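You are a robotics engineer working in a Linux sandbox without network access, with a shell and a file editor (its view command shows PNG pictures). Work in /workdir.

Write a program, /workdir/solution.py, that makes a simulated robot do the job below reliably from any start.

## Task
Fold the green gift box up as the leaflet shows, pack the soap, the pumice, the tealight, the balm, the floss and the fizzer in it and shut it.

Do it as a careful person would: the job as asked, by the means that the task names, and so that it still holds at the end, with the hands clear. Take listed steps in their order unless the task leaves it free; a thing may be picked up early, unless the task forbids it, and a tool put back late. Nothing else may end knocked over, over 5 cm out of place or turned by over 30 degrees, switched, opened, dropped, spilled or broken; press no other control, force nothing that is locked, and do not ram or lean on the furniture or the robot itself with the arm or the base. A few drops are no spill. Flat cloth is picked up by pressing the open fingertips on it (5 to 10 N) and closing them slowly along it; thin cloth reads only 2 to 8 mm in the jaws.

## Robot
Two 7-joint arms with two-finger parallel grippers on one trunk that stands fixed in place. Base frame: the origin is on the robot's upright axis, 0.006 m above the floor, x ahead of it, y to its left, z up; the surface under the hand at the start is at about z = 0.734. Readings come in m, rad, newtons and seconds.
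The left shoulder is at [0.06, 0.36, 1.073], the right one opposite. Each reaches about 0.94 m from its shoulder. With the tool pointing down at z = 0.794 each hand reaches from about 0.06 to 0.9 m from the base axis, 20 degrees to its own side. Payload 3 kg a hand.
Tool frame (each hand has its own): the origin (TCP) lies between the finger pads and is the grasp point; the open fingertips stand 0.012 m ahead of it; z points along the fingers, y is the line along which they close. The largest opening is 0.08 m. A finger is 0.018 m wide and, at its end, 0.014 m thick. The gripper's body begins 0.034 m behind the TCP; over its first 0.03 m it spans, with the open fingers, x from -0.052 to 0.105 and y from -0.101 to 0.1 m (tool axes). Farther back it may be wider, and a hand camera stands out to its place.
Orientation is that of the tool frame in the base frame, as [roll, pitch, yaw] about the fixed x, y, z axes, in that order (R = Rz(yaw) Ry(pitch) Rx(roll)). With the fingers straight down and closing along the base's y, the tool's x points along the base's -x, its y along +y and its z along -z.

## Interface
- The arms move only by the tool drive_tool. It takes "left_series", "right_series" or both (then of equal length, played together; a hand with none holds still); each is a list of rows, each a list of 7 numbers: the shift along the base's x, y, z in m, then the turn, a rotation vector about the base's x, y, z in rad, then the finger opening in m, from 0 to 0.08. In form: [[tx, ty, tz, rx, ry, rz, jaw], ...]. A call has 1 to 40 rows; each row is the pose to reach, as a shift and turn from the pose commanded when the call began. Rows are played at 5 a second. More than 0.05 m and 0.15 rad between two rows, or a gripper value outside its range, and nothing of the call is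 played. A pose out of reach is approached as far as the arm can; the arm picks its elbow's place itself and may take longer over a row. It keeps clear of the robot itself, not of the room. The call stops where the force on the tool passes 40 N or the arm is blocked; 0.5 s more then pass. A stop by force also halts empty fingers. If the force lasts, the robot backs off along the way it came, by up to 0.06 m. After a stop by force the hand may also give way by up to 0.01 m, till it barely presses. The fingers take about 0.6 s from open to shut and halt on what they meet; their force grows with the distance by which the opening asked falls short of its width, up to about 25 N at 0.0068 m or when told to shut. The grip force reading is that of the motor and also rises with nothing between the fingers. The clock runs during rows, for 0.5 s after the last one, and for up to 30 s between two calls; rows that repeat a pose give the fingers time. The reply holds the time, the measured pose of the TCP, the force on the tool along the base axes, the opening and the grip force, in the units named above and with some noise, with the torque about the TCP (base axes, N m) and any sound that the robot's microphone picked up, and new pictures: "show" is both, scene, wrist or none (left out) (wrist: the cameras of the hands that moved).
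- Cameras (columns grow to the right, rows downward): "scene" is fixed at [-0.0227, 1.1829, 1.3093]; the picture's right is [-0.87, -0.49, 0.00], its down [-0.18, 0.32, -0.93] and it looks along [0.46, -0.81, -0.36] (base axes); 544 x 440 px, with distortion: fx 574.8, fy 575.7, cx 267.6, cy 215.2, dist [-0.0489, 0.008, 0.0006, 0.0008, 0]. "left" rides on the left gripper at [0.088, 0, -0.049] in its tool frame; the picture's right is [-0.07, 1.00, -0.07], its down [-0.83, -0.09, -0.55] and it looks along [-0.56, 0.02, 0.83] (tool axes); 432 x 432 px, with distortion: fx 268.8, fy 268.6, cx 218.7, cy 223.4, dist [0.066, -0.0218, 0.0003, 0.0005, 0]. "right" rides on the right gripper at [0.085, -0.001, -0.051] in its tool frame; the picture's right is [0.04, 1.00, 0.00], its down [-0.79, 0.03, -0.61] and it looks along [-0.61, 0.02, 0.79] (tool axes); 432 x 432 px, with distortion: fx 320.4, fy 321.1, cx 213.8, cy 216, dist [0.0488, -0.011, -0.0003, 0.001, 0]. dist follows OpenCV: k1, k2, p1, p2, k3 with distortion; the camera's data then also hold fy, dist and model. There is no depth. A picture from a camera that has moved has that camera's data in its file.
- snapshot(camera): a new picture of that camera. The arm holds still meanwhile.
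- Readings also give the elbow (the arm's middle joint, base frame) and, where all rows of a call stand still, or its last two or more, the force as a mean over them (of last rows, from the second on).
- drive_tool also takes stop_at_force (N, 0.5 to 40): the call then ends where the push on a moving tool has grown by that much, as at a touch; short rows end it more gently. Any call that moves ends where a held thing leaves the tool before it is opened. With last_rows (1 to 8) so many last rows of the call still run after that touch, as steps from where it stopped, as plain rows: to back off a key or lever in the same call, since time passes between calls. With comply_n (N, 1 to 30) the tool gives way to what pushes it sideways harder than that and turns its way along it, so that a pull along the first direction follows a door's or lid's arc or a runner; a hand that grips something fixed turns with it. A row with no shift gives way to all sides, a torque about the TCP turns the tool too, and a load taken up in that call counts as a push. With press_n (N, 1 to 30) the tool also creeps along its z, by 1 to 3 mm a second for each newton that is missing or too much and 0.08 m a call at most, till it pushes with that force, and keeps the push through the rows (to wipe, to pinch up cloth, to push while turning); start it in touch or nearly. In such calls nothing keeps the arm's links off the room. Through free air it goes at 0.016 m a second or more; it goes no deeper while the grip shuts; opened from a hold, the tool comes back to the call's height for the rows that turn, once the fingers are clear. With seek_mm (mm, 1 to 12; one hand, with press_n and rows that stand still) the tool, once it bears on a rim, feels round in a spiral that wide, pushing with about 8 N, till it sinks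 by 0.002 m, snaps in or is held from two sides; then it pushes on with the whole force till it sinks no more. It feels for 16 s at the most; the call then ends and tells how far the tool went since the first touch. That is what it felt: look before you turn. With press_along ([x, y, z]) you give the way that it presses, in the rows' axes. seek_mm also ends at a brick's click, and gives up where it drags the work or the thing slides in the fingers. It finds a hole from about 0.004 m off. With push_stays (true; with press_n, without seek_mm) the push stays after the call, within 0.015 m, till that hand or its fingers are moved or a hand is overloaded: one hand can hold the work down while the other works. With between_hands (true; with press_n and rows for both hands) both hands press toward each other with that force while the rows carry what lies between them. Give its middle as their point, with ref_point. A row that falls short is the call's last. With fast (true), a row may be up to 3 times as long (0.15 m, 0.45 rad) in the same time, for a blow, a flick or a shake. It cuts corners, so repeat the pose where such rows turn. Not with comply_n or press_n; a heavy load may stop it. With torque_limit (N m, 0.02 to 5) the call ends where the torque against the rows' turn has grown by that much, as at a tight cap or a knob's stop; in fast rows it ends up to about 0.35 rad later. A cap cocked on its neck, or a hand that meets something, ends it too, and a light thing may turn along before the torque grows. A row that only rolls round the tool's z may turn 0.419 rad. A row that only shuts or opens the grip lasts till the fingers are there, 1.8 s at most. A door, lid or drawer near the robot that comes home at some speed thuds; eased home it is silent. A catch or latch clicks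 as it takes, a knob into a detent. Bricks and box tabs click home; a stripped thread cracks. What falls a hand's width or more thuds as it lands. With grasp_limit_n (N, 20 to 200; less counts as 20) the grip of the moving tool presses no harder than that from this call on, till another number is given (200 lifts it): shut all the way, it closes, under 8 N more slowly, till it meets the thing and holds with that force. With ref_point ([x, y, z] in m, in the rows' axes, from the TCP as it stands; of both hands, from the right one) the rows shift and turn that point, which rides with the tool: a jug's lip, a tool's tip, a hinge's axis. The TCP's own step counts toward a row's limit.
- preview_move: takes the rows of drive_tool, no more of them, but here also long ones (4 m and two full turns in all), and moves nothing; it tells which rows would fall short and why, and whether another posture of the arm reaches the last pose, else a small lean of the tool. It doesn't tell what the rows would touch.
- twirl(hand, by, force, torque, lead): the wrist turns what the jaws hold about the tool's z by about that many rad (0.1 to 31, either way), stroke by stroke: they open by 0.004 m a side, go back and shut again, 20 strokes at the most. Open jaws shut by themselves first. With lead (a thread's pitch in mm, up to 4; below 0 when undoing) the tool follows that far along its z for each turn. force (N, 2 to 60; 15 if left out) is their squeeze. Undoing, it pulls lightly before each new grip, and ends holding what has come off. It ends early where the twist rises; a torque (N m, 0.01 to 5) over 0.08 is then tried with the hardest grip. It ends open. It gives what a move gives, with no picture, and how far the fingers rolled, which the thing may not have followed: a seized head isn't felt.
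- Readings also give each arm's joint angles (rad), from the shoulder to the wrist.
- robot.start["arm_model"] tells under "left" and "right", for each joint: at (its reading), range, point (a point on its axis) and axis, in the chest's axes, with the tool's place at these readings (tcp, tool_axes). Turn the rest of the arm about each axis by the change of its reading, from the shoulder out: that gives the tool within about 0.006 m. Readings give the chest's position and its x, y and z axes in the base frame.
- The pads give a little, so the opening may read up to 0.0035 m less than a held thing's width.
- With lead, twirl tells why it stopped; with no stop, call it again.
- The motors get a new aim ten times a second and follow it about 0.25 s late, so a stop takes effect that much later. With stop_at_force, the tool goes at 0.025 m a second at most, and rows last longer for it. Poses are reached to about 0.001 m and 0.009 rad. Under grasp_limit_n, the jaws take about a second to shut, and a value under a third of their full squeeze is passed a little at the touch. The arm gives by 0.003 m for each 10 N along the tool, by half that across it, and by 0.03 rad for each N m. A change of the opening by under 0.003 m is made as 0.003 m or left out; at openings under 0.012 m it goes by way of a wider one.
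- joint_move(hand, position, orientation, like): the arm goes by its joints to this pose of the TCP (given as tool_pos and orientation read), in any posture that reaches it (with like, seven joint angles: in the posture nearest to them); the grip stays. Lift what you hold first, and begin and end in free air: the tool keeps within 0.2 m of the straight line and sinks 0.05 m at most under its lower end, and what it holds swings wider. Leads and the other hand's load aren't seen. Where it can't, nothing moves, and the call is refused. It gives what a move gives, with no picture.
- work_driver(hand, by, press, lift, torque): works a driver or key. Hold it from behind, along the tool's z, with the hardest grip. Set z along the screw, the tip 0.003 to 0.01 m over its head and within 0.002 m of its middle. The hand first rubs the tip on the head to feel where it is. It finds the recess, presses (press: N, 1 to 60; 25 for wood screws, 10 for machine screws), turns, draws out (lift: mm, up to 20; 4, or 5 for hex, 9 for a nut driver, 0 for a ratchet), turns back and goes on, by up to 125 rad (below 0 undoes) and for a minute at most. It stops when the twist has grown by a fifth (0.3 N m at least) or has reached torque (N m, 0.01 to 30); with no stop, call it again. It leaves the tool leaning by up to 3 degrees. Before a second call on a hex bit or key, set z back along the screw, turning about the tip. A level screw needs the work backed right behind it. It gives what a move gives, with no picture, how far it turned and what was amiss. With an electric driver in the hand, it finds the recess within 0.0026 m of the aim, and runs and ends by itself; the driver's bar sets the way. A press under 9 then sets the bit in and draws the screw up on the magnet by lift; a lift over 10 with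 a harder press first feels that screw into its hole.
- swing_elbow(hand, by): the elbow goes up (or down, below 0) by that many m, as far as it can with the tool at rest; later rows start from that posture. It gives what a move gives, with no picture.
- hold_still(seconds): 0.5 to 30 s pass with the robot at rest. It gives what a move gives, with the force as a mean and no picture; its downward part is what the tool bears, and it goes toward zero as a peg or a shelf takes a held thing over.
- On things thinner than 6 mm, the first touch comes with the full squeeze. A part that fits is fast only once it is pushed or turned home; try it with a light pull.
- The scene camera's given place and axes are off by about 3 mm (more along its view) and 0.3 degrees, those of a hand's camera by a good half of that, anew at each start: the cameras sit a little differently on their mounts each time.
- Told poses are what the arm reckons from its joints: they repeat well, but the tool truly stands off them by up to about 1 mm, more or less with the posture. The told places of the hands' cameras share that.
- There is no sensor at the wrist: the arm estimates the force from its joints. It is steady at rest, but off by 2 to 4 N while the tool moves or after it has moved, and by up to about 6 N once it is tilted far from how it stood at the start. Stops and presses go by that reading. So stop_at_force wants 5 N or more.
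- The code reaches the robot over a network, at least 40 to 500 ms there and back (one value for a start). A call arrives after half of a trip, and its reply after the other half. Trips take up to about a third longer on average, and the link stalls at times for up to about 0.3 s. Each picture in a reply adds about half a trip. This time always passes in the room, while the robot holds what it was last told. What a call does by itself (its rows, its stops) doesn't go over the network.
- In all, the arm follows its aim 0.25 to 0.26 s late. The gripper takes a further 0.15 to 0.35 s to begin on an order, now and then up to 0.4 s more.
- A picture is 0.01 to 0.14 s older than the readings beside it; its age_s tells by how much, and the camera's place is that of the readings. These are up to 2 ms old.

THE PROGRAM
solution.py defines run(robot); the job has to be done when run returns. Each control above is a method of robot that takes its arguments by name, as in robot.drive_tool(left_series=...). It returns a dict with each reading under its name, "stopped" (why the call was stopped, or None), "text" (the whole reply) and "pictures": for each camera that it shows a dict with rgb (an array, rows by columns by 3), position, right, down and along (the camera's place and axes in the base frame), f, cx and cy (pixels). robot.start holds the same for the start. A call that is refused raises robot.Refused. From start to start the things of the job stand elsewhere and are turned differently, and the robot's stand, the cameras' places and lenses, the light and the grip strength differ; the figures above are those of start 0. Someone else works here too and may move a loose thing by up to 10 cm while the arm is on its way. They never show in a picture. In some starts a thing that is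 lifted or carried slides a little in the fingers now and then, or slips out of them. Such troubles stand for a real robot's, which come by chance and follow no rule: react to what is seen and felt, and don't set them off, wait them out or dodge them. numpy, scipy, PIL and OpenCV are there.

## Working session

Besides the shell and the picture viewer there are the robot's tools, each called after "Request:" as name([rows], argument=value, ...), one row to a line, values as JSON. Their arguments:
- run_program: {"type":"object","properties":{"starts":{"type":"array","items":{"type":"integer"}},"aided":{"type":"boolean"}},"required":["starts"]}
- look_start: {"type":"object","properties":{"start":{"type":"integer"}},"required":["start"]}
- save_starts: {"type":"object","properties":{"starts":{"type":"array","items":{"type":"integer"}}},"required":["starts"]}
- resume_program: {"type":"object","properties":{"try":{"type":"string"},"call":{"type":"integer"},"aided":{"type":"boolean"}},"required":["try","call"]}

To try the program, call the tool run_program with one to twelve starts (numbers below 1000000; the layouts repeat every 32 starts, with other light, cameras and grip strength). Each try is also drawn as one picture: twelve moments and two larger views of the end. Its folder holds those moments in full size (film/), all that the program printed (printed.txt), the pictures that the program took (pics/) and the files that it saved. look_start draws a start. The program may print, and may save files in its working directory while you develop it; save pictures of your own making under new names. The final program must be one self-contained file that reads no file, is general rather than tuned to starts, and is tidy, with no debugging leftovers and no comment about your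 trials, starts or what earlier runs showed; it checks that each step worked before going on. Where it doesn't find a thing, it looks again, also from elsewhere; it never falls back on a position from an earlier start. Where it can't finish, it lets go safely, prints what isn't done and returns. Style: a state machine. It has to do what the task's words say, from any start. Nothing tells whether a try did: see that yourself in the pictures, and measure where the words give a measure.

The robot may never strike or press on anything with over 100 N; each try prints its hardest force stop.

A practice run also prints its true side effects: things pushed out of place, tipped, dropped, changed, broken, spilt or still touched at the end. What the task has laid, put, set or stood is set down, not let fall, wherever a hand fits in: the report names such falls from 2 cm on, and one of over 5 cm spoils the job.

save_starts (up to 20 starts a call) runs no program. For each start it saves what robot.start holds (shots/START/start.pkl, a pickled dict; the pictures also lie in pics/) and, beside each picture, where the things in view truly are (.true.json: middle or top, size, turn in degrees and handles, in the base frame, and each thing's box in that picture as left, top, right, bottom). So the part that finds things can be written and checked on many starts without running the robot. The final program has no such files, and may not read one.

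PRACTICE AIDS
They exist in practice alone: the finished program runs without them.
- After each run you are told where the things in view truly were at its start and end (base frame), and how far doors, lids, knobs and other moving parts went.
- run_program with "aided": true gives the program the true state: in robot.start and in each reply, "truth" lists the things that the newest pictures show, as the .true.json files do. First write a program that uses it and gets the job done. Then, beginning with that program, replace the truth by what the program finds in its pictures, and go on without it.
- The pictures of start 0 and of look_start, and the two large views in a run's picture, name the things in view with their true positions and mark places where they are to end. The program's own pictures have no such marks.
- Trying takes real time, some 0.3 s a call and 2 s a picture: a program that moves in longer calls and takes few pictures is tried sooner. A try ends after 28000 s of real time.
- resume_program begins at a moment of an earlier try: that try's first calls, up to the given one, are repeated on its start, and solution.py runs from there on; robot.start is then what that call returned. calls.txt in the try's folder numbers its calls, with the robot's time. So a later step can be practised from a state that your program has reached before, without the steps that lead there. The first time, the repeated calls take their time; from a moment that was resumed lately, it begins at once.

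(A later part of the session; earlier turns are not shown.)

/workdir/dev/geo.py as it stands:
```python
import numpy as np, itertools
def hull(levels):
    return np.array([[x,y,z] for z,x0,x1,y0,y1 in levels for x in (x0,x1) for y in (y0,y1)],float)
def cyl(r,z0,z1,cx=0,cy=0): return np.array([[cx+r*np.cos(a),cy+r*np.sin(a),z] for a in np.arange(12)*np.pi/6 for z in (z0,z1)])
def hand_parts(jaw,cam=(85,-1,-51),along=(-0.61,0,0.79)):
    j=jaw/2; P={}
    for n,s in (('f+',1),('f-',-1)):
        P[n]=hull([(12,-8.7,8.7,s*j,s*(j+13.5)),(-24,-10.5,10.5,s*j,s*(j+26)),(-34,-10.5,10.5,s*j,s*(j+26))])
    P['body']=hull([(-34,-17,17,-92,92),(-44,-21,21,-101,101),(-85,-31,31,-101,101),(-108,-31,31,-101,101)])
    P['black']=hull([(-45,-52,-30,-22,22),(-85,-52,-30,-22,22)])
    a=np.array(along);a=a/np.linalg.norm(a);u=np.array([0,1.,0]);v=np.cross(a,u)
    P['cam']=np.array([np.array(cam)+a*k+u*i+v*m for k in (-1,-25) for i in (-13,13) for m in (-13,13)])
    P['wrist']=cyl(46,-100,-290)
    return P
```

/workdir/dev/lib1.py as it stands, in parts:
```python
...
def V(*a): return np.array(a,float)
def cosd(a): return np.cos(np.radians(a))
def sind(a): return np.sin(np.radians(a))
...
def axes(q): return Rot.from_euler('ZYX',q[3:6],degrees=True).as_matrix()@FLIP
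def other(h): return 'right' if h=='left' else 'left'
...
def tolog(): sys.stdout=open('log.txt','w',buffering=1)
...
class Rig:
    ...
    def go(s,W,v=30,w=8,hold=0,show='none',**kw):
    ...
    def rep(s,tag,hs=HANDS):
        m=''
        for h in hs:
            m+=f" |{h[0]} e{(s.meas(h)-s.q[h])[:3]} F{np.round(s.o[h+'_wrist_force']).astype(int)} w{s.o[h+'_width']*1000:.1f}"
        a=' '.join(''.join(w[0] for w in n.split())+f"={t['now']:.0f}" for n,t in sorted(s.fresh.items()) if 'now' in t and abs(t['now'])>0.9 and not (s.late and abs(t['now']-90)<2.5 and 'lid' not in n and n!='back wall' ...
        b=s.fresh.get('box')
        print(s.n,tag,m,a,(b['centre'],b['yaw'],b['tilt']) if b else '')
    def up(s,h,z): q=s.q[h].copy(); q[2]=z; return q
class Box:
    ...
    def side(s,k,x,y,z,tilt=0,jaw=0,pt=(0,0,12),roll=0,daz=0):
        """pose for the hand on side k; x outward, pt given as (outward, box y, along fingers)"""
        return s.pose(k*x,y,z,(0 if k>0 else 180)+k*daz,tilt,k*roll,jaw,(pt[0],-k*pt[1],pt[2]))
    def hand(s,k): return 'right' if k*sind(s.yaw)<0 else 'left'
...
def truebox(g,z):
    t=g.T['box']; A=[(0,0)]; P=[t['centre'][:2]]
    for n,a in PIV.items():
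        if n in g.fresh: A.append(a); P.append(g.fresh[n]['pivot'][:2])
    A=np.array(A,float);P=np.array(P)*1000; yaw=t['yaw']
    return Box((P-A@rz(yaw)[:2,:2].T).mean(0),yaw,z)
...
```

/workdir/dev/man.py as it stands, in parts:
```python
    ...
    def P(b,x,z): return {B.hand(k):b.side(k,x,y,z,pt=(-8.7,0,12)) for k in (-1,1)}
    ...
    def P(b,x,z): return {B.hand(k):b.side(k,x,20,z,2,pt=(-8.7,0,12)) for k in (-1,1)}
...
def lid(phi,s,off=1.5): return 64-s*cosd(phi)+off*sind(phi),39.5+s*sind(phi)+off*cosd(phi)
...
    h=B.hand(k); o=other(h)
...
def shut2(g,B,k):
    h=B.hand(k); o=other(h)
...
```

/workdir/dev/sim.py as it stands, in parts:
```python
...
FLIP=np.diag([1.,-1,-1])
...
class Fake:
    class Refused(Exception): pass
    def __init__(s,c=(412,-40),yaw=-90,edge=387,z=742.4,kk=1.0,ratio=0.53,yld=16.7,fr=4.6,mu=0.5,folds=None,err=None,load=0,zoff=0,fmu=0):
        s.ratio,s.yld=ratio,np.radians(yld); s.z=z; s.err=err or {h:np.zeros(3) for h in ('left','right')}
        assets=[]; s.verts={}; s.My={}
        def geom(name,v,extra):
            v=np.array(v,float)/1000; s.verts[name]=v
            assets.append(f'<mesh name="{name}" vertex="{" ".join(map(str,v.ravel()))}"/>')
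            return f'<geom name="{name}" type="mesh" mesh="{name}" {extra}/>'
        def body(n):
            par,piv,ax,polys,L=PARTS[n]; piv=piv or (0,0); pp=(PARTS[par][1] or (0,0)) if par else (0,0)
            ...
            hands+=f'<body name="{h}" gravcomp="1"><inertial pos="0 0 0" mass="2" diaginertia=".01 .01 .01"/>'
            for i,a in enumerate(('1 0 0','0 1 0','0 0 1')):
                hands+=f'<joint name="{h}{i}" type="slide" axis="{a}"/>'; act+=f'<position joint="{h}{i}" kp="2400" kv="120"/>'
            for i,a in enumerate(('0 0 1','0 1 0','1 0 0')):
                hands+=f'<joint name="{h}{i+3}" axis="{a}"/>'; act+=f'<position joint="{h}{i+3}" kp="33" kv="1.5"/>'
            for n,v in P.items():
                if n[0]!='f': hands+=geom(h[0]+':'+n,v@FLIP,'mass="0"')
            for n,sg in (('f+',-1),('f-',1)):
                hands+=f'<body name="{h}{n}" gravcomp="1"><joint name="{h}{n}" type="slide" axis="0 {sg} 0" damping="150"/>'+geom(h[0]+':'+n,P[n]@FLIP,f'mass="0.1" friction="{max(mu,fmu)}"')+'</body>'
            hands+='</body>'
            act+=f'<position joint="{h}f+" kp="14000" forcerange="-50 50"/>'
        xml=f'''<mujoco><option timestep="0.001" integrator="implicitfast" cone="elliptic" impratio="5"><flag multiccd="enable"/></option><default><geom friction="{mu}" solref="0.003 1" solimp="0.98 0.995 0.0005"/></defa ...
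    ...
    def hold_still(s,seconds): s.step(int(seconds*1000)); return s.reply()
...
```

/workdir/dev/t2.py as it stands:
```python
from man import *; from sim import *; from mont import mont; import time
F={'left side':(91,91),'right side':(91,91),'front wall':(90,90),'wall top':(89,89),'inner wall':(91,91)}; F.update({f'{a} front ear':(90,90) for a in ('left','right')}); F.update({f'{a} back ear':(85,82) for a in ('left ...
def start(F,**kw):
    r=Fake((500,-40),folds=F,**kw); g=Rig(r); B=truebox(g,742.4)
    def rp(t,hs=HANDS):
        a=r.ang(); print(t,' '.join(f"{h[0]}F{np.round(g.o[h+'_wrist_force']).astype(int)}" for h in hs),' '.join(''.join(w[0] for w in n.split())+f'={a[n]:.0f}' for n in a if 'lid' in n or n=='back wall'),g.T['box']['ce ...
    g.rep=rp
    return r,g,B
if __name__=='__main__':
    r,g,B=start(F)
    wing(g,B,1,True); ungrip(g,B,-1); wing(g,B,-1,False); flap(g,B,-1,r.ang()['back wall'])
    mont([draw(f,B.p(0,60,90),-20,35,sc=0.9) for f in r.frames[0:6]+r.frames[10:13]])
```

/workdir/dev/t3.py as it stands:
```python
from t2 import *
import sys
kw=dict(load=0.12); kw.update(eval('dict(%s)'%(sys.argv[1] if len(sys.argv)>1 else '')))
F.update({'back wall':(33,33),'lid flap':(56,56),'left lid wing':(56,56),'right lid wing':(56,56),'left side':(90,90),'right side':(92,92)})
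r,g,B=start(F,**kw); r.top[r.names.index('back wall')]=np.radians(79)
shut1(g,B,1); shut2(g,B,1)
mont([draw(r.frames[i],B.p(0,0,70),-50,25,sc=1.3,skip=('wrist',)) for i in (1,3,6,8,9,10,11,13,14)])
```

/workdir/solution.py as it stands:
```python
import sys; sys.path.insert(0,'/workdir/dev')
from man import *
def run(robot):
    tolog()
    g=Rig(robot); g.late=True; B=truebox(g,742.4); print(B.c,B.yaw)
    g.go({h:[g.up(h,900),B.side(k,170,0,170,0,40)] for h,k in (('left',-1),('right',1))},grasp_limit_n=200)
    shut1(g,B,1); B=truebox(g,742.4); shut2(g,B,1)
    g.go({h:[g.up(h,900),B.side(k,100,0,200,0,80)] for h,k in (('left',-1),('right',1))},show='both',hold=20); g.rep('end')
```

View /tmp/m.png

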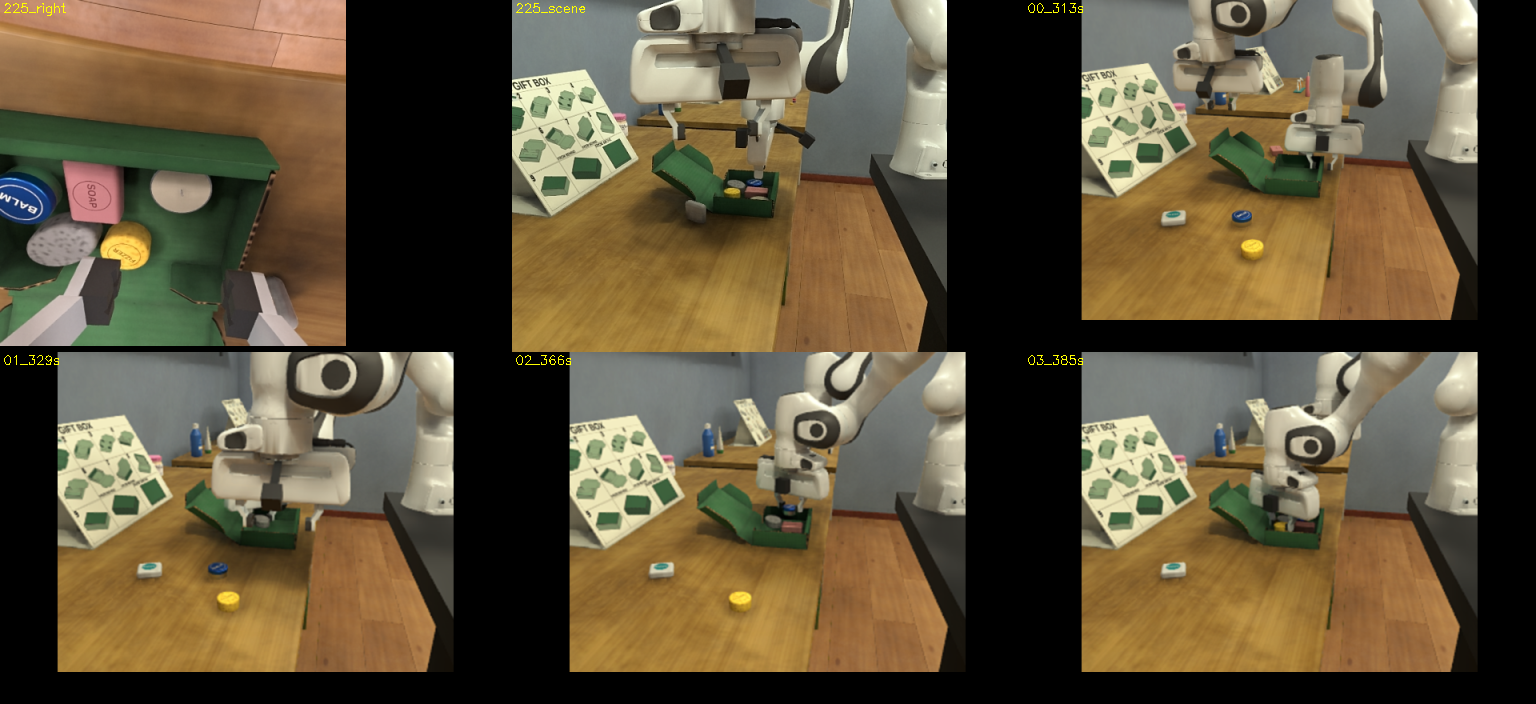

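```bash
cd /workdir/dev
python - <<'E'
s=open('sim.py').read()
s=s.replace("load=0,zoff=0):","load=0,zoff=0,fmu=0):")
s=s.replace("""geom(h[0]+':'+n,P[n]@FLIP,'mass="0.1"')""","""geom(h[0]+':'+n,P[n]@FLIP,f'mass="0.1" friction="{max(mu,fmu)}"')""")
open('sim.py','w').write(s)
s=open('man.py').read()
s=s[:s.index('def notch(')]
s+='''def ridge(phi): return V(64-118.3*cosd(phi),41+118.3*sind(phi))
def shut1(g,B,k,b=33,P=54):
    h=B.hand(k); o=other(h)
    def S(z): return B.side(-k,20,-61,z,40,0,(8.7,0,12),daz=-85)
    def T(yz,x=48): return B.side(k,x,*yz,0,66,(8.7,-33,12),-27,-80)
    def H(b): return V(66+156.3*cosd(b),156.3*sind(b)-10)
    def W(phi,x,up=0): return B.side(-k,x,*(ridge(phi)+V(0,up-32)),4,0,(-8.7,-13.5,12))
    def both(phi,sq): return {h:T(ridge(phi)-V(8,0),48-sq),o:W(phi,107-sq)}
    g.go({o:[S(110),S(52)],h:[T(H(b)+V(22,70)),T(H(b)+V(22,0))]}); g.go({o:S(31)},v=2.5)
    g.go({h:[T(H(a)) for a in (b,45,60,75,90)]},v=10,show='both',hold=3); g.rep('up')
    g.go({h:[T(lid(78,110)),T(lid(66,118.3)),T(ridge(P)-V(8,0))]},v=8,show='both'); g.rep('over')
    g.go({o:[S(70),S(90)+np.r_[B.R@V(-k*90,-25,0),0,0,0,0],W(P,135,10),W(P,107)]},v=20,show='both'); g.rep('free')
    g.go(both(P,21),v=4,show='both',hold=1); g.rep('squeeze')
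    for phi in (44,34,24):
        g.go(both(phi,21),v=5,show='both'); g.rep(f'phi{phi}')
    g.go(both(23,8),v=5,show='both'); g.rep('unsqueeze')
def shut2(g,B,k):
    h=B.hand(k); o=other(h)
    def R(phi,up=0,back=0): return B.side(-k,-8,66+back,41+45*np.tan(np.radians(phi))-33.8+up,0,80,(-8.7,40,12),-25,52)
    def F(y,z): return B.side(k,15,y,z,15,80,(-8.7,0,12),daz=-90)
    def A(phi,f,r=22): return F(*(ridge(phi)+V(-r*cosd(f-phi)-1.5*sind(f-phi),-1.5-r*sind(f-phi)+1.5*cosd(f-phi))))
    g.go({o:[g.up(o,B.c[2]+110),R(20,60,14),R(20,10,14)]},v=15); g.go({o:R(20)},v=3,show='both'); g.rep('rear')
    g.go({h:[g.up(h,B.c[2]+115),F(-72,100),F(-72,78)]},v=15,show='both'); g.rep('front')
    g.go({h:[A(20,f) for f in (60,75,90,112)]},v=4,show='both',hold=1); g.rep('push')
    g.go({h:F(-50.5,47),o:R(11)},v=2,show='both',hold=1); g.rep('in')
    g.go({h:[F(-62,50),F(-62,80)],o:R(7)},v=8,show='both'); g.rep('back')
    g.go({h:[F(-32,80),F(-32,62)],o:R(7)},v=10); g.go({h:F(-32,38),o:R(7,25,10)},v=2.5,hold=10,show='both'); g.rep('home')
    g.go({h:F(-32,100),o:R(7,80,10)},v=10,hold=10,show='both'); g.rep('rel')
'''
open('man.py','w').write(s)
E
sed -i 's/for i in (1,3,4,7,8,9,10,11,13)/for i in (1,3,6,8,9,10,11,13,14)/' t3.py; python t3.py mu=0.3
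```

```text
up lF[ 0  0 22] rF[1 0 0] bw=78 l=13 lf=56 llw=56 rlw=56 [0.4997, -0.04, 0.7473] -90.0 3 
      wt|l:f+=6 wt|l:f-=24 lf|r:f+=4 lf|r:body=2 l|r:f+=2 b2|iw=1 b3|iw=1 b4|iw=1
over lF[-1  0 21] rF[1 0 1] bw=90 l=35 lf=56 llw=56 rlw=56 [0.4993, -0.0399, 0.7515] -90.0 7 
      b2|iw=4 b3|iw=4 b4|iw=4 lbe|bw=2 rbe|bw=2 wt|l:f-=22 l|r:f+=3 wt|l:f+=6
free lF[0 0 0] rF[0 0 0] bw=40 l=9 lf=56 llw=52 rlw=56 [-0.6665, -0.0356, -55.6979] -147.5 55 
      b2|iw=3 b3|iw=3 b4|iw=3 lbe|bw=1 rbe|bw=2 wt|l:f-=16 l|r:f+=2 llw|l:f+=2 llw|l:f-=3 llw|l:body=3
squeeze lF[0 0 0] rF[0 0 0] bw=40 l=9 lf=56 llw=53 rlw=56 [-1.1607, -0.0373, -126.4108] 170.9 52 
      
phi44 lF[0 0 0] rF[0 0 0] bw=40 l=9 lf=56 llw=53 rlw=56 [-1.5455, -0.0431, -199.6036] 70.9 98 
      
phi34 lF[0 0 0] rF[0 0 0] bw=40 l=9 lf=56 llw=53 rlw=56 [-1.9046, -0.036, -289.3821] -50.0 78 
      
phi24 lF[0 0 0] rF[0 0 0] bw=40 l=9 lf=56 llw=54 rlw=56 [-2.2875, -0.0718, -395.7434] -143.2 56 
      
unsqueeze lF[0 0 0] rF[0 0 0] bw=40 l=9 lf=56 llw=54 rlw=56 [-2.5489, -0.0494, -479.0751] 15.7 100 
      
rear lF[0 0 0] rF[0 0 0] bw=40 l=10 lf=56 llw=54 rlw=56 [-3.9918, -0.0906, -1086.766] -87.6 61 
      
front lF[0 0 0] rF[0 0 0] bw=40 l=10 lf=56 llw=55 rlw=56 [-4.6698, -0.0985, -1448.6414] 5.2 84 
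      
push lF[0 0 0] rF[0 0 0] bw=40 l=10 lf=56 llw=55 rlw=56 [-5.4555, -0.1364, -1939.6708] 171.1 55 
      
in lF[0 0 0] rF[0 0 0] bw=40 l=10 lf=56 llw=55 rlw=56 [-5.9626, -0.1502, -2285.5106] 145.1 86 
      
back lF[0 0 0] rF[0 0 0] bw=40 l=10 lf=56 llw=55 rlw=56 [-6.3992, -0.1373, -2614.2053] 59.6 107 
      
home lF[0 0 0] rF[0 0 0] bw=41 l=10 lf=56 llw=55 rlw=56 [-8.0902, -0.1898, -4092.8378] 119.3 96 
      
rel lF[0 0 0] rF[0 0 0] bw=41 l=10 lf=56 llw=55 rlw=56 [-9.1575, -0.2153, -5208.502] 129.5 72 
      
```

View /tmp/m.png

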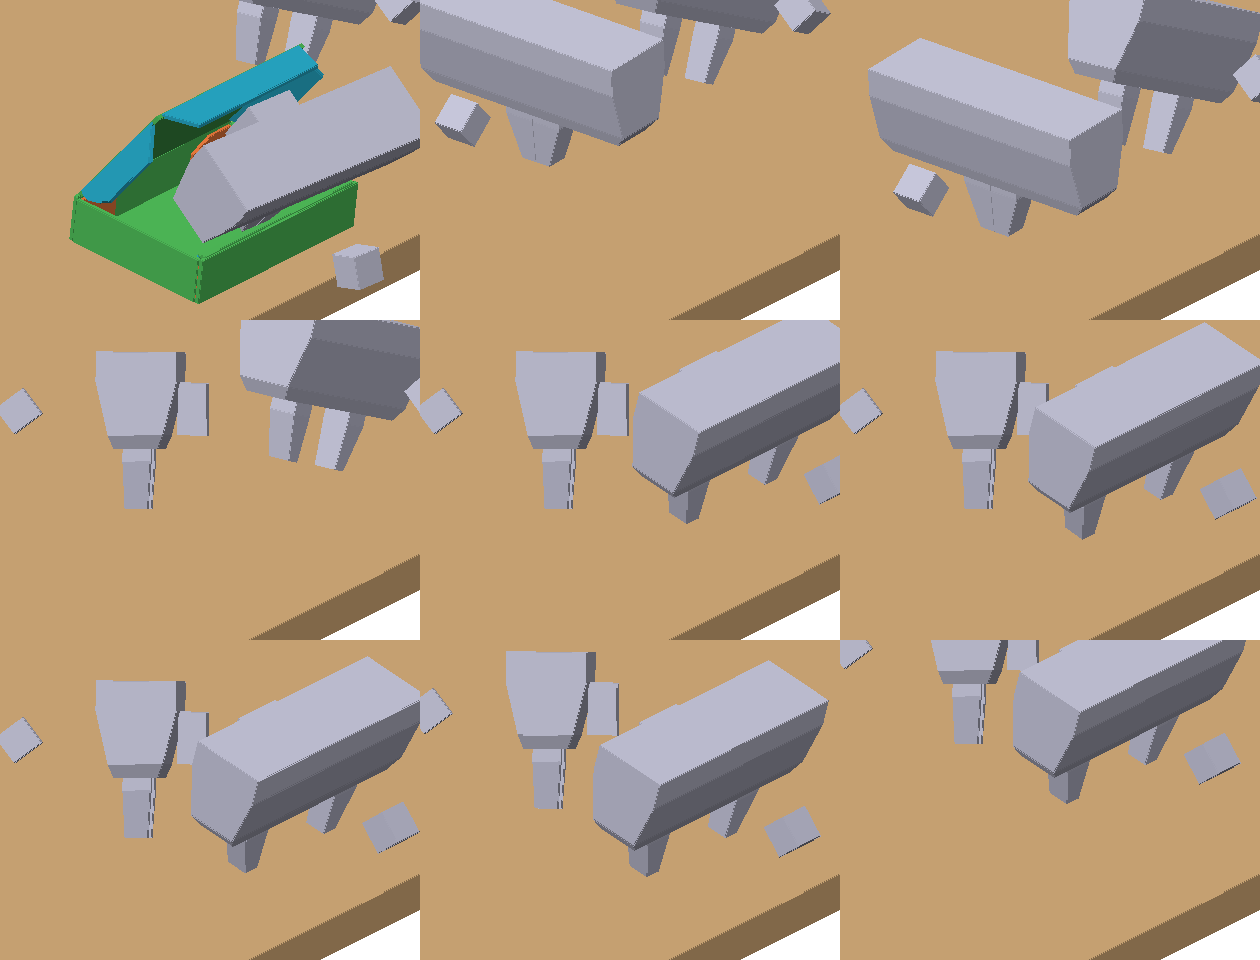

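```bash
cd /workdir/dev && python - <<'E'
s=open('man.py').read()
s=s.replace("""    def H(b): return V(66+156.3*cosd(b),156.3*sind(b)-10)
    def W(phi""","""    def H(b,l=0,r=13): return V(64+38*cosd(b)+118.3*cosd(b+l)+r*cosd(b+l+60)+1.5*sind(b+l+60),1.5+38*sind(b)+118.3*sind(b+l)+r*sind(b+l+60)-1.5*cosd(b+l+60))
    def W(phi""")
s=s.replace("[T(H(a)) for a in (b,45,60,75,90)]","[T(H(*a)) for a in ((b,0),(45,2),(57,5),(69,8),(80,12))]")
s=s.replace("[T(lid(78,110)),T(lid(66,118.3)),T(ridge(P)-V(8,0))]","[T(H(87,17)),T(H(90,25,11)),T(ridge(P)-V(8,0))]")
s=s.replace("S(90)+np.r_[B.R@V(-k*90,-25,0),0,0,0,0],W(P,135,10),W(P,107)","B.side(-k,150,-90,90,25,daz=-55),W(P,150),W(P,107)")
s=s.replace("B.side(-k,20,-61,z,40,0,(8.7,0,12),daz=-85)","B.side(-k,20,-60,z,40,0,(8.7,0,12),daz=-80)")
open('man.py','w').write(s)
E
python t3.py mu=0.3
```

```text
up lF[ 2  0 23] rF[1 0 1] bw=78 l=14 lf=61 llw=56 rlw=56 [0.5, -0.04, 0.744] -90.0 0 
      wt|l:f+=4 wt|l:f-=23 lf|r:f+=2
over lF[ 3  0 22] rF[-1  0  3] bw=85 l=40 lf=60 llw=56 rlw=56 [0.4999, -0.04, 0.7439] -90.0 0 
      wt|l:f-=23 lf|r:f+=5
free lF[0 0 0] rF[0 0 3] bw=84 l=40 lf=59 llw=56 rlw=56 [0.5, -0.04, 0.744] -90.0 0 
      wt|l:f-=17 lf|r:f+=3
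squeeze lF[ 0 10  0] rF[  0 -10   3] bw=85 l=40 lf=59 llw=90 rlw=78 [0.4997, -0.0377, 0.744] -90.2 0 
      lf|r:f+=3 llw|l:f-=4 rlw|r:f-=10 llw|l:f+=9
phi44 lF[ 0 10  0] rF[  0 -10   2] bw=89 l=49 lf=59 llw=91 rlw=78 [0.4997, -0.0377, 0.7441] -90.2 0 
      lf|r:f+=2 llw|l:f+=9 llw|l:f-=4 rlw|r:f-=10
phi34 lF[ 0 12  0] rF[  3 -12  16] bw=90 l=52 lf=58 llw=92 rlw=72 [0.4938, -0.0369, 0.744] -91.4 0 
      lbe|bw=5 rbe|bw=3 llw|l:f+=11 llw|l:f-=13 rlw|r:f-=19 rs|rlw=141 lf|r:f+=17
phi24 lF[-1  6 -4] rF[-2 -6 -3] bw=89 l=65 lf=60 llw=94 rlw=93 [0.4949, -0.0367, 0.7469] -92.6 2 
      b|iw1=2 b|iw2=2 lbe|bw=37 rs|rlw=197 rbe|bw=2 lf|r:f+=26 llw|l:f+=11 llw|l:f-=11 rlw|r:f-=28 l|r:f+=10 l|l:body=12 rbe|l=1 ld|iw1=3 ld|iw2=3
unsqueeze lF[0 0 0] rF[0 0 2] bw=90 l=67 lf=60 llw=83 rlw=83 [0.4947, -0.0393, 0.744] -91.9 0 
      rbe|bw=3 l|r:f+=4 llw|l:f-=9 rlw|r:f-=6 b|iw1=3 b|iw2=3 rs|rlw=3 ls|llw=2
rear lF[1 0 1] rF[0 0 1] bw=90 l=67 lf=59 llw=83 rlw=83 [0.4946, -0.0393, 0.744] -91.9 0 
      b|iw1=2 b|iw2=2 ls|llw=2 rs|rlw=2 l|r:f+=2 l|l:f-=2
front lF[1 0 2] rF[0 0 0] bw=90 l=66 lf=58 llw=83 rlw=83 [0.4945, -0.0393, 0.7439] -91.9 0 
      b|iw1=1 b|iw2=1 ls|llw=2 rs|rlw=2 l|l:f-=2
push lF[4 0 2] rF[-4  0  1] bw=87 l=71 lf=100 llw=83 rlw=83 [0.5008, -0.0385, 0.744] -89.7 0 
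      b|iw1=1 b|iw2=1 ls|llw=2 rs|rlw=2 l|l:f-=3 lf|r:f-=3 lf|r:f+=4 bw|l:f+=3
in lF[4 0 7] rF[-4  0  0] bw=85 l=79 lf=95 llw=84 rlw=84 [0.5008, -0.0384, 0.744] -89.7 0 
      b|iw1=2 b|iw2=2 ls|llw=2 rs|rlw=2 bw|l:f+=4 l|l:f-=7 lf|r:f+=4 lf|r:f-=2 lbe|llw=1 rbe|rlw=1
back lF[ 3  0 11] rF[0 0 0] bw=86 l=80 lf=85 llw=84 rlw=84 [0.5003, -0.0383, 0.744] -89.9 0 
      b|iw1=3 b|iw2=3 ls|llw=2 rs|rlw=2 bw|l:f+=4 l|l:f-=14 lf|r:f+=4 lf|r:f-=1 iw|lf=3 wt|lf=4
home lF[0 0 0] rF[-6  0 82] bw=85 l=81 lf=85 llw=84 rlw=84 [0.5003, -0.0383, 0.7439] -89.9 0 
      b|iw1=36 b|iw2=36 ls|llw=2 lbe|bw=3 lbe|llw=19 rs|rlw=2 rbe|bw=3 rbe|rlw=19 wt|lf=9 iw|lf=77 l|l:f-=14 l|r:f+=41 l|r:f-=40
rel lF[0 0 0] rF[0 0 1] bw=80 l=68 lf=60 llw=82 rlw=82 [0.5024, -0.0382, 0.7439] -89.8 0 
      b|iw1=36 b|iw2=36 ls|llw=2 lbe|bw=3 lbe|llw=19 rs|rlw=2 rbe|bw=3 rbe|rlw=19 wt|lf=5 iw|lf=73 l|r:f+=40 l|r:f-=39
```

View /tmp/m.png

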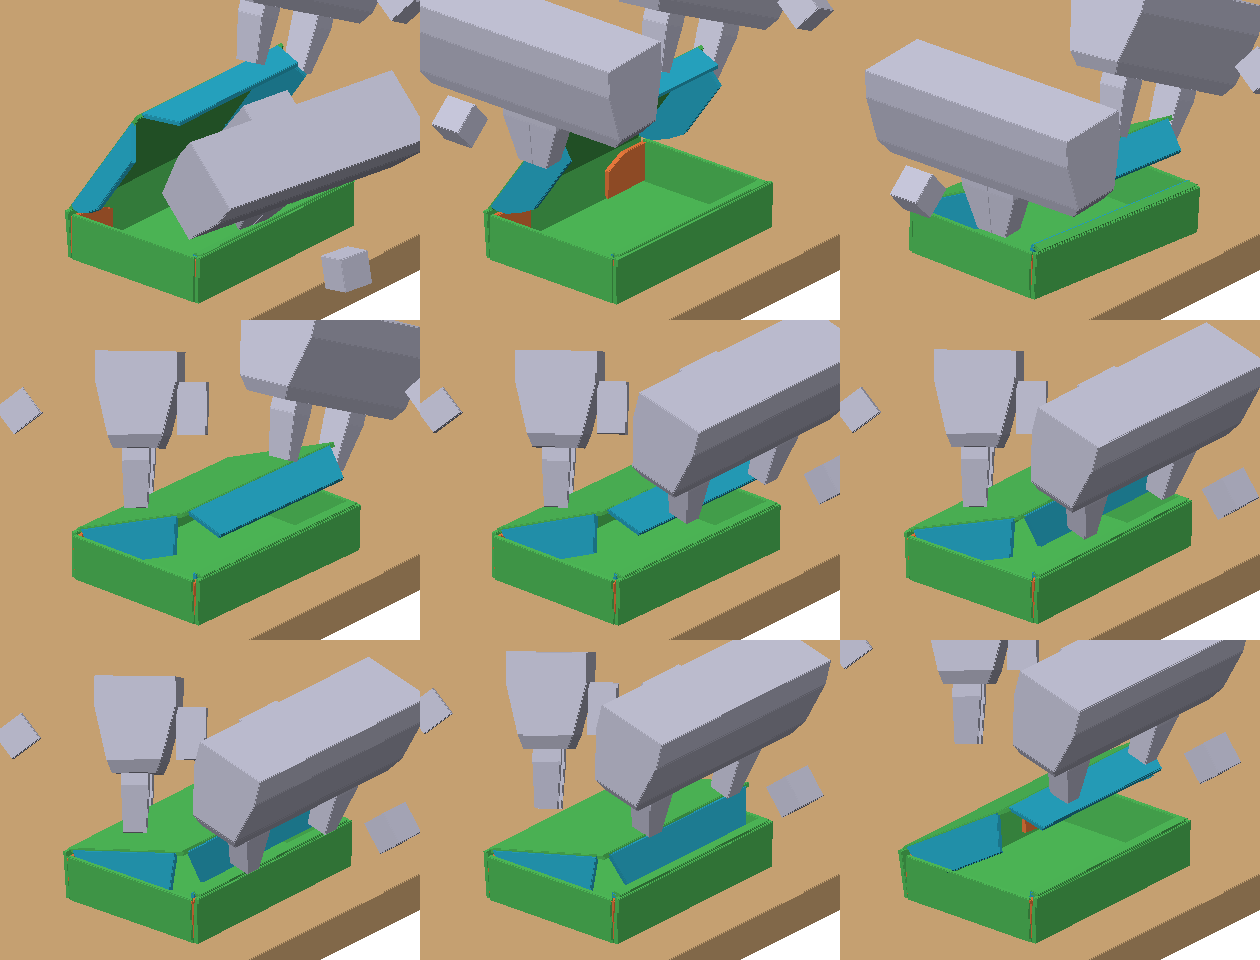

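```bash
cd /workdir/dev && python - <<'E'
s=open('man.py').read()
s=s.replace("(8.7,-33,12),-27,-80)","(8.7,-33,12),-27,-90)")
s=s.replace("T(ridge(phi)-V(8,0),48-sq)","T(ridge(phi)-V(phi/8,0),48-sq)").replace("T(ridge(P)-V(8,0))","T(ridge(P)-V(P/8,0))")
s=s[:s.index('def shut2(')]
s+='''def tips(q,sg): return q[:3]+np.array([(x,sg*(q[6]/2+y),12) for x in (-8.7,8.7) for y in (0,13.5)])@axes(q).T
def shut2(g,B,k):
    h=B.hand(k); o=other(h)
    def R(phi,up=0,back=0):
        q=B.side(-k,-8,65.5,0,0,80,(-8.7,40,12),-22,45)
        c=(tips(q,-k)-B.c)@B.R
        q[:3]+=B.R@V(0,back,up+np.max(41+(64-c[:,1])*np.tan(np.radians(phi))-c[:,2]))
        return q
    def F(y,z): return B.side(k,15,y,z,15,80,(-8.7,0,12),daz=-90)
    def A(phi,f,r=22): return F(*(ridge(phi)+V(-r*cosd(f-phi)-1.5*sind(f-phi),-1.5-r*sind(f-phi)+1.5*cosd(f-phi))))
    print((tips(R(20),1)-B.c)@B.R,(tips(R(20),-1)-B.c)@B.R)
    g.go({o:[g.up(o,B.c[2]+110),R(20,60,14),R(20,10,14)]},v=15); g.go({o:R(20)},v=3,show='both'); g.rep('rear')
    g.go({h:[g.up(h,B.c[2]+115),F(-72,100),F(-72,78)]},v=15,show='both'); g.rep('front')
    g.go({h:[A(20,f) for f in (60,75,90,112)]},v=4,show='both',hold=1); g.rep('push')
    g.go({h:F(-49,44),o:R(10,-2)},v=2,show='both',hold=1); g.rep('in')
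    g.go({h:[F(-62,50),F(-62,80)],o:R(6,-2)},v=8,show='both'); g.rep('back')
    g.go({h:[F(-32,80),F(-32,62)]},v=10); g.go({h:F(-32,38),o:R(7,25,10)},v=2.5,hold=10,show='both'); g.rep('home')
    g.go({h:F(-32,100),o:R(7,80,10)},v=10,hold=10,show='both'); g.rep('rel')
'''
open('man.py','w').write(s)
E
python t3.py mu=0.3 | grep -v '^ *$' | sed 's/b|iw[12]=[0-9]* //g'
```

```text
up lF[ 2  0 23] rF[1 0 1] bw=78 l=14 lf=61 llw=56 rlw=56 [0.5, -0.04, 0.744] -90.0 0 
      wt|l:f+=4 wt|l:f-=23 lf|r:f+=2
over lF[ 3  0 22] rF[-1  0  4] bw=83 l=41 lf=60 llw=56 rlw=56 [0.4999, -0.04, 0.7439] -90.0 0 
      wt|l:f-=23 lf|r:f+=5
free lF[0 0 0] rF[0 0 3] bw=83 l=42 lf=59 llw=56 rlw=56 [0.5, -0.04, 0.744] -90.0 0 
      wt|l:f-=17 lf|r:f+=4
squeeze lF[0 5 0] rF[ 0 -5  3] bw=82 l=42 lf=59 llw=90 rlw=90 [0.5, -0.04, 0.744] -90.0 0 
      lf|r:f+=4 llw|l:f-=3 rlw|r:f-=5 llw|l:f+=4
phi44 lF[1 5 1] rF[-1 -5  1] bw=87 l=49 lf=59 llw=90 rlw=91 [0.4998, -0.04, 0.7441] -90.0 0 
      lf|r:f+=3 llw|l:f+=4 llw|l:f-=2 rlw|r:f-=5
phi34 lF[1 5 1] rF[ 0 -4  1] bw=90 l=56 lf=58 llw=90 rlw=91 [0.4986, -0.0401, 0.744] -89.8 0 
      lbe|bw=1 rbe|bw=2 llw|l:f+=5 llw|l:f-=1 rlw|r:f-=5
phi24 lF[0 4 1] rF[ 0 -4  1] bw=90 l=68 lf=58 llw=90 rlw=92 [0.4956, -0.0402, 0.744] -89.7 0 
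      lbe|bw=1 rbe|bw=2 llw|l:f+=5 rlw|r:f-=4
unsqueeze lF[0 0 0] rF[1 0 1] bw=90 l=66 lf=58 llw=84 rlw=84 [0.4954, -0.0402, 0.744] -89.7 0 
      rbe|bw=1 llw|l:f+=3 rlw|r:f-=4 llw|l:f-=3 ls|llw=3 rs|rlw=3 l|r:f+=2
[[ 8.  65.5 29.6]
 [16.9 74.4 24.5]
 [-4.3 77.8 29.6]
 [ 4.5 86.7 24.5]] [[-44.4  13.1  59.5]
 [-53.3   4.2  64.6]
 [-56.8  25.4  59.5]
 [-65.6  16.5  64.6]]
rear lF[1 0 3] rF[0 0 0] bw=90 l=67 lf=57 llw=84 rlw=84 [0.4946, -0.0402, 0.744] -89.6 0 
      ls|llw=2 rs|rlw=2 rbe|bw=1 l|r:f+=2 l|l:f-=4
front lF[1 0 2] rF[0 0 0] bw=90 l=66 lf=57 llw=84 rlw=84 [0.4945, -0.0402, 0.7439] -89.6 0 
      ls|llw=2 rs|rlw=2 l|l:f-=3
push lF[4 0 2] rF[-5  0  1] bw=87 l=72 lf=101 llw=84 rlw=84 [0.5001, -0.0404, 0.744] -89.6 0 
      ls|llw=2 rs|rlw=2 l|l:f-=5 lf|r:f+=5 lf|r:f-=1 bw|l:f+=3
in lF[4 0 9] rF[-5  0  2] bw=86 l=82 lf=98 llw=85 rlw=85 [0.5004, -0.0404, 0.744] -89.7 0 
      ls|llw=2 rs|rlw=2 bw|l:f+=6 l|l:f-=8 lf|r:f+=5 lf|r:f-=2 lbe|llw=2 rbe|rlw=2 wt|r:f-=2
back lF[1 0 3] rF[0 0 0] bw=87 l=88 lf=88 llw=85 rlw=85 [0.4996, -0.0402, 0.744] -90.1 0 
      ls|llw=2 lbe|llw=2 rs|rlw=2 rbe|rlw=2 wt|r:f-=2 bw|l:f+=5 l|l:f-=8 lf|r:f+=5 lf|r:f-=2 iw|lf=4
home lF[0 0 0] rF[-1  0  2] bw=88 l=96 lf=82 llw=86 rlw=86 [0.4995, -0.0402, 0.7439] -90.1 0 
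      ls|llw=3 lbe|llw=2 rs|rlw=3 rbe|rlw=2 iw|lf=4 l|l:f-=4 l|r:f-=3 l|r:f+=1 lbe|l=2 rbe|l=2
rel lF[0 0 0] rF[0 0 0] bw=88 l=95 lf=82 llw=86 rlw=86 [0.4995, -0.0402, 0.7439] -90.1 0 
      ls|llw=2 lbe|llw=1 rs|rlw=2 rbe|rlw=1 iw|lf=3
```

```bash
cd /workdir && sed -i '/print((tips(R(20),1)/d' dev/man.py && sed -i 's/shut1(g,B,1); B=truebox(g,742.4); shut2/shut1(g,B,1); shut2/' solution.py && cd dev && python t3.py mu=0.5,fmu=1.0 | grep -v '^   '
```

```text
up lF[ 2  0 23] rF[1 0 1] bw=77 l=14 lf=67 llw=56 rlw=56 [0.5, -0.04, 0.7441] -90.0 0 
over lF[ 2  0 22] rF[-1  0  4] bw=80 l=44 lf=60 llw=56 rlw=56 [0.5, -0.04, 0.7439] -90.0 0 
free lF[0 0 0] rF[0 0 3] bw=80 l=45 lf=59 llw=56 rlw=56 [0.5, -0.04, 0.744] -90.0 0 
squeeze lF[ 1  7 -1] rF[-1 -5  4] bw=79 l=45 lf=59 llw=92 rlw=87 [0.5018, -0.0386, 0.744] -91.2 0 
phi44 lF[1 5 1] rF[-2 -4  2] bw=81 l=54 lf=58 llw=91 rlw=90 [0.5014, -0.0396, 0.744] -90.7 0 
phi34 lF[1 4 2] rF[-1 -4  0] bw=86 l=61 lf=58 llw=91 rlw=92 [0.5014, -0.0402, 0.7439] -90.2 0 
phi24 lF[1 4 3] rF[ 0 -4 -1] bw=90 l=68 lf=58 llw=91 rlw=93 [0.501, -0.0405, 0.7441] -90.0 0 
unsqueeze lF[0 0 0] rF[0 1 2] bw=89 l=67 lf=58 llw=84 rlw=84 [0.5001, -0.0455, 0.744] -88.5 0 
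rear lF[2 0 3] rF[0 0 0] bw=90 l=67 lf=57 llw=84 rlw=84 [0.4993, -0.0456, 0.744] -88.2 0 
front lF[1 0 3] rF[0 0 0] bw=90 l=68 lf=57 llw=84 rlw=84 [0.4993, -0.0456, 0.7439] -88.2 0 
push lF[3 0 2] rF[-5  0  1] bw=87 l=71 lf=103 llw=84 rlw=84 [0.5, -0.0458, 0.744] -88.3 0 
in lF[ 4  0 13] rF[-5  0  2] bw=85 l=80 lf=101 llw=85 rlw=85 [0.5001, -0.0458, 0.744] -88.4 0 
back lF[ 2  0 10] rF[0 0 0] bw=86 l=85 lf=89 llw=85 rlw=85 [0.5, -0.0457, 0.744] -88.4 0 
home lF[0 0 0] rF[-2  0  2] bw=88 l=95 lf=82 llw=86 rlw=86 [0.5003, -0.0456, 0.7439] -88.4 0 
rel lF[0 0 0] rF[0 0 0] bw=88 l=95 lf=82 llw=86 rlw=86 [0.5003, -0.0456, 0.7439] -88.4 0 
```

Request:
resume_program(try="040_start2", call=178, aided=true)

```text
start 2: the program crashed; ended at 476 s after 19 calls; force stops 0; side effects: gift back is still touched; gift lid is still touched; picture: runs/042_start2/film.png
truly, at the start (base frame, m): green gift box middle [0.565, -0.05, 0.744], turned -91.0 degrees; soap middle [0.594, -0.245, 0.751], turned -68.0 degrees; green gift box inside top [0.567, -0.05, 0.745], turned -91.0 degrees; pumice middle [0.498, -0.224, 0.752], turned -56.0 degrees; tealight middle [0.531, -0.448, 0.751], turned 33.0 degrees; balm middle [0.578, 0.2, 0.752], turned -120.0 degrees; floss middle [0.712, 0.224, 0.751], turned -158.0 degrees; fizzer middle [0.531, 0.302, 0.752], turned -125.0 degrees; green gift box right front ear middle [0.479, -0.159, 0.744], turned to 0.0 degrees (shut 90.0, open 0.0); green gift box right side middle [0.563, -0.161, 0.744], turned to 0.0 degrees (shut 90.0, open 0.0); green gift box front wall middle [0.482, -0.049, 0.744], turned to -0.0 degrees (shut 90.0, open 0.0); green gift box wall top middle [0.459, -0.048, 0.744], turned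 to -0.0 degrees (shut 90.0, open 0.0); green gift box inner wall middle [0.437, -0.048, 0.744], turned to 0.0 degrees (shut 90.0, open 0.0); green gift box right back ear middle [0.645, -0.162, 0.744], turned to 0.0 degrees (shut 90.0, open 0.0); green gift box left front ear middle [0.482, 0.062, 0.744], turned to 0.0 degrees (shut 90.0, open 0.0); green gift box left side middle [0.567, 0.061, 0.744], turned to 0.0 degrees (shut 90.0, open 0.0)
truly, at the end (base frame, m): green gift box middle [0.501, -0.041, 0.744], turned -89.0 degrees; floss middle [0.59, 0.1, 0.763], turned 153.0 degrees; green gift box back wall middle [0.566, -0.04, 0.763], turned to 86.9 degrees (shut 90.0, open 0.0); green gift box left back ear middle [0.561, 0.03, 0.763], turned to 89.3 degrees (shut 90.0, open 0.0); green gift box lid middle [0.509, -0.041, 0.788], turned to 86.8 degrees (shut 90.0, open 0.0); green gift box wall top middle [0.44, -0.042, 0.782], turned to 90.2 degrees (shut 90.0, open 0.0); green gift box lid flap middle [0.449, -0.042, 0.78], turned to 90.2 degrees (shut 90.0, open 0.0); green gift box inner wall middle [0.444, -0.042, 0.763], turned to 88.7 degrees (shut 90.0, open 0.0); green gift box front wall middle [0.437, -0.042, 0.763], turned to 89.2 degrees (shut 90.0, open 0.0); green gift box left lid wing middle [0.503, 0.047, 0.775], turned to 87.0 degrees (shut 90.0, open 0.0); green gift box left side middle [0.5, 0.051, 0.763], turned to 89.8 degrees (shut 90.0, open 0.0); green gift box right lid wing middle [0.506, -0.129, 0.775], turned to 87.2 degrees (shut 90.0, open 0.0); green gift box right side middle [0.503, -0.132, 0.763], turned to 90.2 degrees (shut 90.0, open 0.0); leaflet middle [0.973, -0.068, 0.875], turned -93.0 degrees
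truly, parts that move: green gift box right front ear turns from 90 (shut) to 0 (open) degrees: 0 at the start, 0 to 90 on the way, 89.5 at the end; green gift box right side turns from 90 (shut) to 0 (open) degrees: 0 at the start, 0 to 90.3 on the way, 90.2 at the end; green gift box front wall turns from 90 (shut) to 0 (open) degrees: -0 at the start, -0 to 90.6 on the way, 89.2 at the end; green gift box wall top turns from 90 (shut) to 0 (open) degrees: -0 at the start, -0 to 90.2 on the way, 90.2 at the end; green gift box inner wall turns from 90 (shut) to 0 (open) degrees: 0 at the start, 0 to 92.6 on the way, 88.7 at the end; green gift box right back ear turns from 90 (shut) to 0 (open) degrees: 0 at the start, 0 to 86.3 on the way, 86.3 at the end; green gift box left front ear turns from 90 (shut) to 0 (open) degrees: 0 at the start, 0 to 0 on the way, 0 at the end; green gift box left side turns from 90 (shut) to 0 (open) degrees: 0 at the start, 0 to 89.9 on the way, 89.8 at the end
Traceback (most recent call last):
  File "solution.py", line 7, in run
    shut1(g,B,1); shut2(g,B,1)
                  ~~~~~^^^^^^^
  File "/workdir/dev/man.py", line 150, in shut2
    g.go({h:[F(-32,80),F(-32,62)]},v=10); g.go({h:F(-32,38),o:R(7,25,10)},v=2.5,hold=10,show='both'); g.rep('home')
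    ~~~~^^^^^^^^^^^^^^^^^^^^^^^^^^^^^^^^
  File "/workdir/dev/lib1.py", line 57, in go
    if 'out of reach' in o['text']: s.r.snapshot(camera='scene'); raise Stop('reach')
                                                                  ^^^^^^^^^^^^^^^^^^^
lib1.Stop: reach
```

```bash
/workdir/dev/l
```

```text
== 042_start2/
[503.  -34.8 742.4] -89.0
4 up  |l e[ 0.8 -0.1  8.2] F[ 1  2 18] w0.0 |r e[-0.5 -0.6 -0.5] F[ 2 -1  2] w66.1 l=7 lf=57 rlw=56 ([0.503, -0.035, 0.744], -89.0, 0)
5 over  |l e[ 0.7 -0.1  8.1] F[ 1  2 18] w0.0 |r e[-0.9 -0.1  0.7] F[0 0 6] w66.2 l=38 lf=59 rlw=56 ([0.503, -0.035, 0.744], -89.0, 0)
6 free  |l e[-0.5 -0.1 -0.2] F[ 0  0 -1] w0.0 |r e[-0.9  0.1  0.4] F[0 1 3] w66.4 llw=56 l=40 lf=57 rlw=56 ([0.503, -0.034, 0.744], -89.0, 0)
7 squeeze  |l e[ 0.2  2.1 -0.6] F[0 6 1] w0.0 |r e[ 0.3 -1.8 -0.1] F[ 0 -7  4] w66.4 llw=94 l=39 lf=56 rlw=86 ([0.511, -0.033, 0.744], -93.0, 0)
8 phi44  |l e[ 0.7  1.5 -0.1] F[ 0  4 -2] w0.0 |r e[ 0.8 -1.6  0.9] F[ 2 -5  3] w66.4 llw=94 l=44 lf=56 rlw=89 ([0.512, -0.034, 0.744], -93.0, 0)
9 phi34  |l e[ 0.2  1.3 -0.3] F[ 0  5 -1] w0.0 |r e[ 0.4 -1.3  0.5] F[ 2 -4  3] w66.5 llw=94 l=55 lf=56 rlw=91 ([0.509, -0.035, 0.744], -93.0, 0)
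10 phi24  |l e[0.6 0.8 0.2] F[1 3 0] w0.0 |r e[ 0.3 -2.2 -0. ] F[ 1 -2  2] w66.4 llw=94 l=66 lf=56 rlw=91 ([0.507, -0.036, 0.744], -93.0, 0)
11 unsqueeze  |l e[ 0.1 -0.1  0. ] F[ 0  0 -1] w0.0 |r e[-0.4  0.5 -0. ] F[2 1 2] w66.4 llw=87 l=66 lf=56 rlw=87 ([0.506, -0.039, 0.744], -92.0, 0)
13 rear  |l e[1.2 0.3 1.4] F[2 2 4] w79.9 |r e[-0.3  0.3 -0.3] F[1 1 0] w66.1 bw=91 llw=87 l=69 lf=56 rlw=87 ([0.502, -0.039, 0.744], -91.0, 0)
14 front  |l e[0.1 0.1 1.1] F[-1  1  4] w79.9 |r e[-1.   0.2 -0.9] F[ 1 -1  0] w79.9 bw=91 llw=87 l=70 lf=56 ([0.501, -0.039, 0.744], -91.0, 0)
15 push  |l e[1.8 0.6 0.7] F[4 0 1] w79.9 |r e[-1.9  0.5 -1. ] F[-3 -2 -1] w79.9 bw=90 llw=87 l=71 lf=106 ([0.503, -0.041, 0.744], -89.0, 0)
16 in  |l e[2.8 0.1 4.2] F[5 1 7] w79.9 |r e[-2.1  0.5  0.2] F[-5 -2  2] w79.9 bw=87 llw=87 l=82 lf=102 rlw=87 ([0.503, -0.041, 0.744], -89.0, 0)
17 back  |l e[ 1.  -0.2  3.2] F[1 1 9] w79.9 |r e[-0.6  0.2 -0. ] F[ 1 -2  0] w79.9 bw=87 llw=87 l=87 lf=90 rlw=87 ([0.501, -0.041, 0.744], -89.0, 0)
   TEXT 18 ['right hand out of reach, approached as far as the arm can: row 3 (row 3: the arm would meet the other arm; short by 0.013 m and 0.0 rad)']
```

```bash
cd /workdir && cat > solution.py <<'E'
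import sys; sys.path.insert(0,'/workdir/dev')
from man import *
def run(robot):
    tolog()
    g=Rig(robot); g.late=True; B=truebox(g,742.4); print(B.c,B.yaw); k=1; h='right'
    def F(y,z): return B.side(k,15,y,z,15,80,(-8.7,0,12),daz=-90)
    g.go({'left':[g.q['left']+V(5,0,10,0,0,0,0),g.q['left']+V(10,60,110,0,0,0,0)]},v=8,show='both',hold=10); g.rep('Roff')
    g.go({h:[F(-40,80),F(-40,62)]},v=10)
    for z in (44,41,38,35): g.go({h:F(-40,z+4.5)},v=2.5,hold=3,show='both'); g.rep(f'z{z}')
    g.go({h:F(-40,100)},v=10,hold=10,show='both'); g.rep('rel')
    g.go({h:[g.up(h,900),B.side(k,100,0,200,0,80)] for h,k in (('left',-1),('right',1))},show='both',hold=20); g.rep('end')
    robot.hold_still(seconds=20); g.go({h:g.up(h,950)},show='both'); g.rep('end')
E
```

```text
(no output)
```

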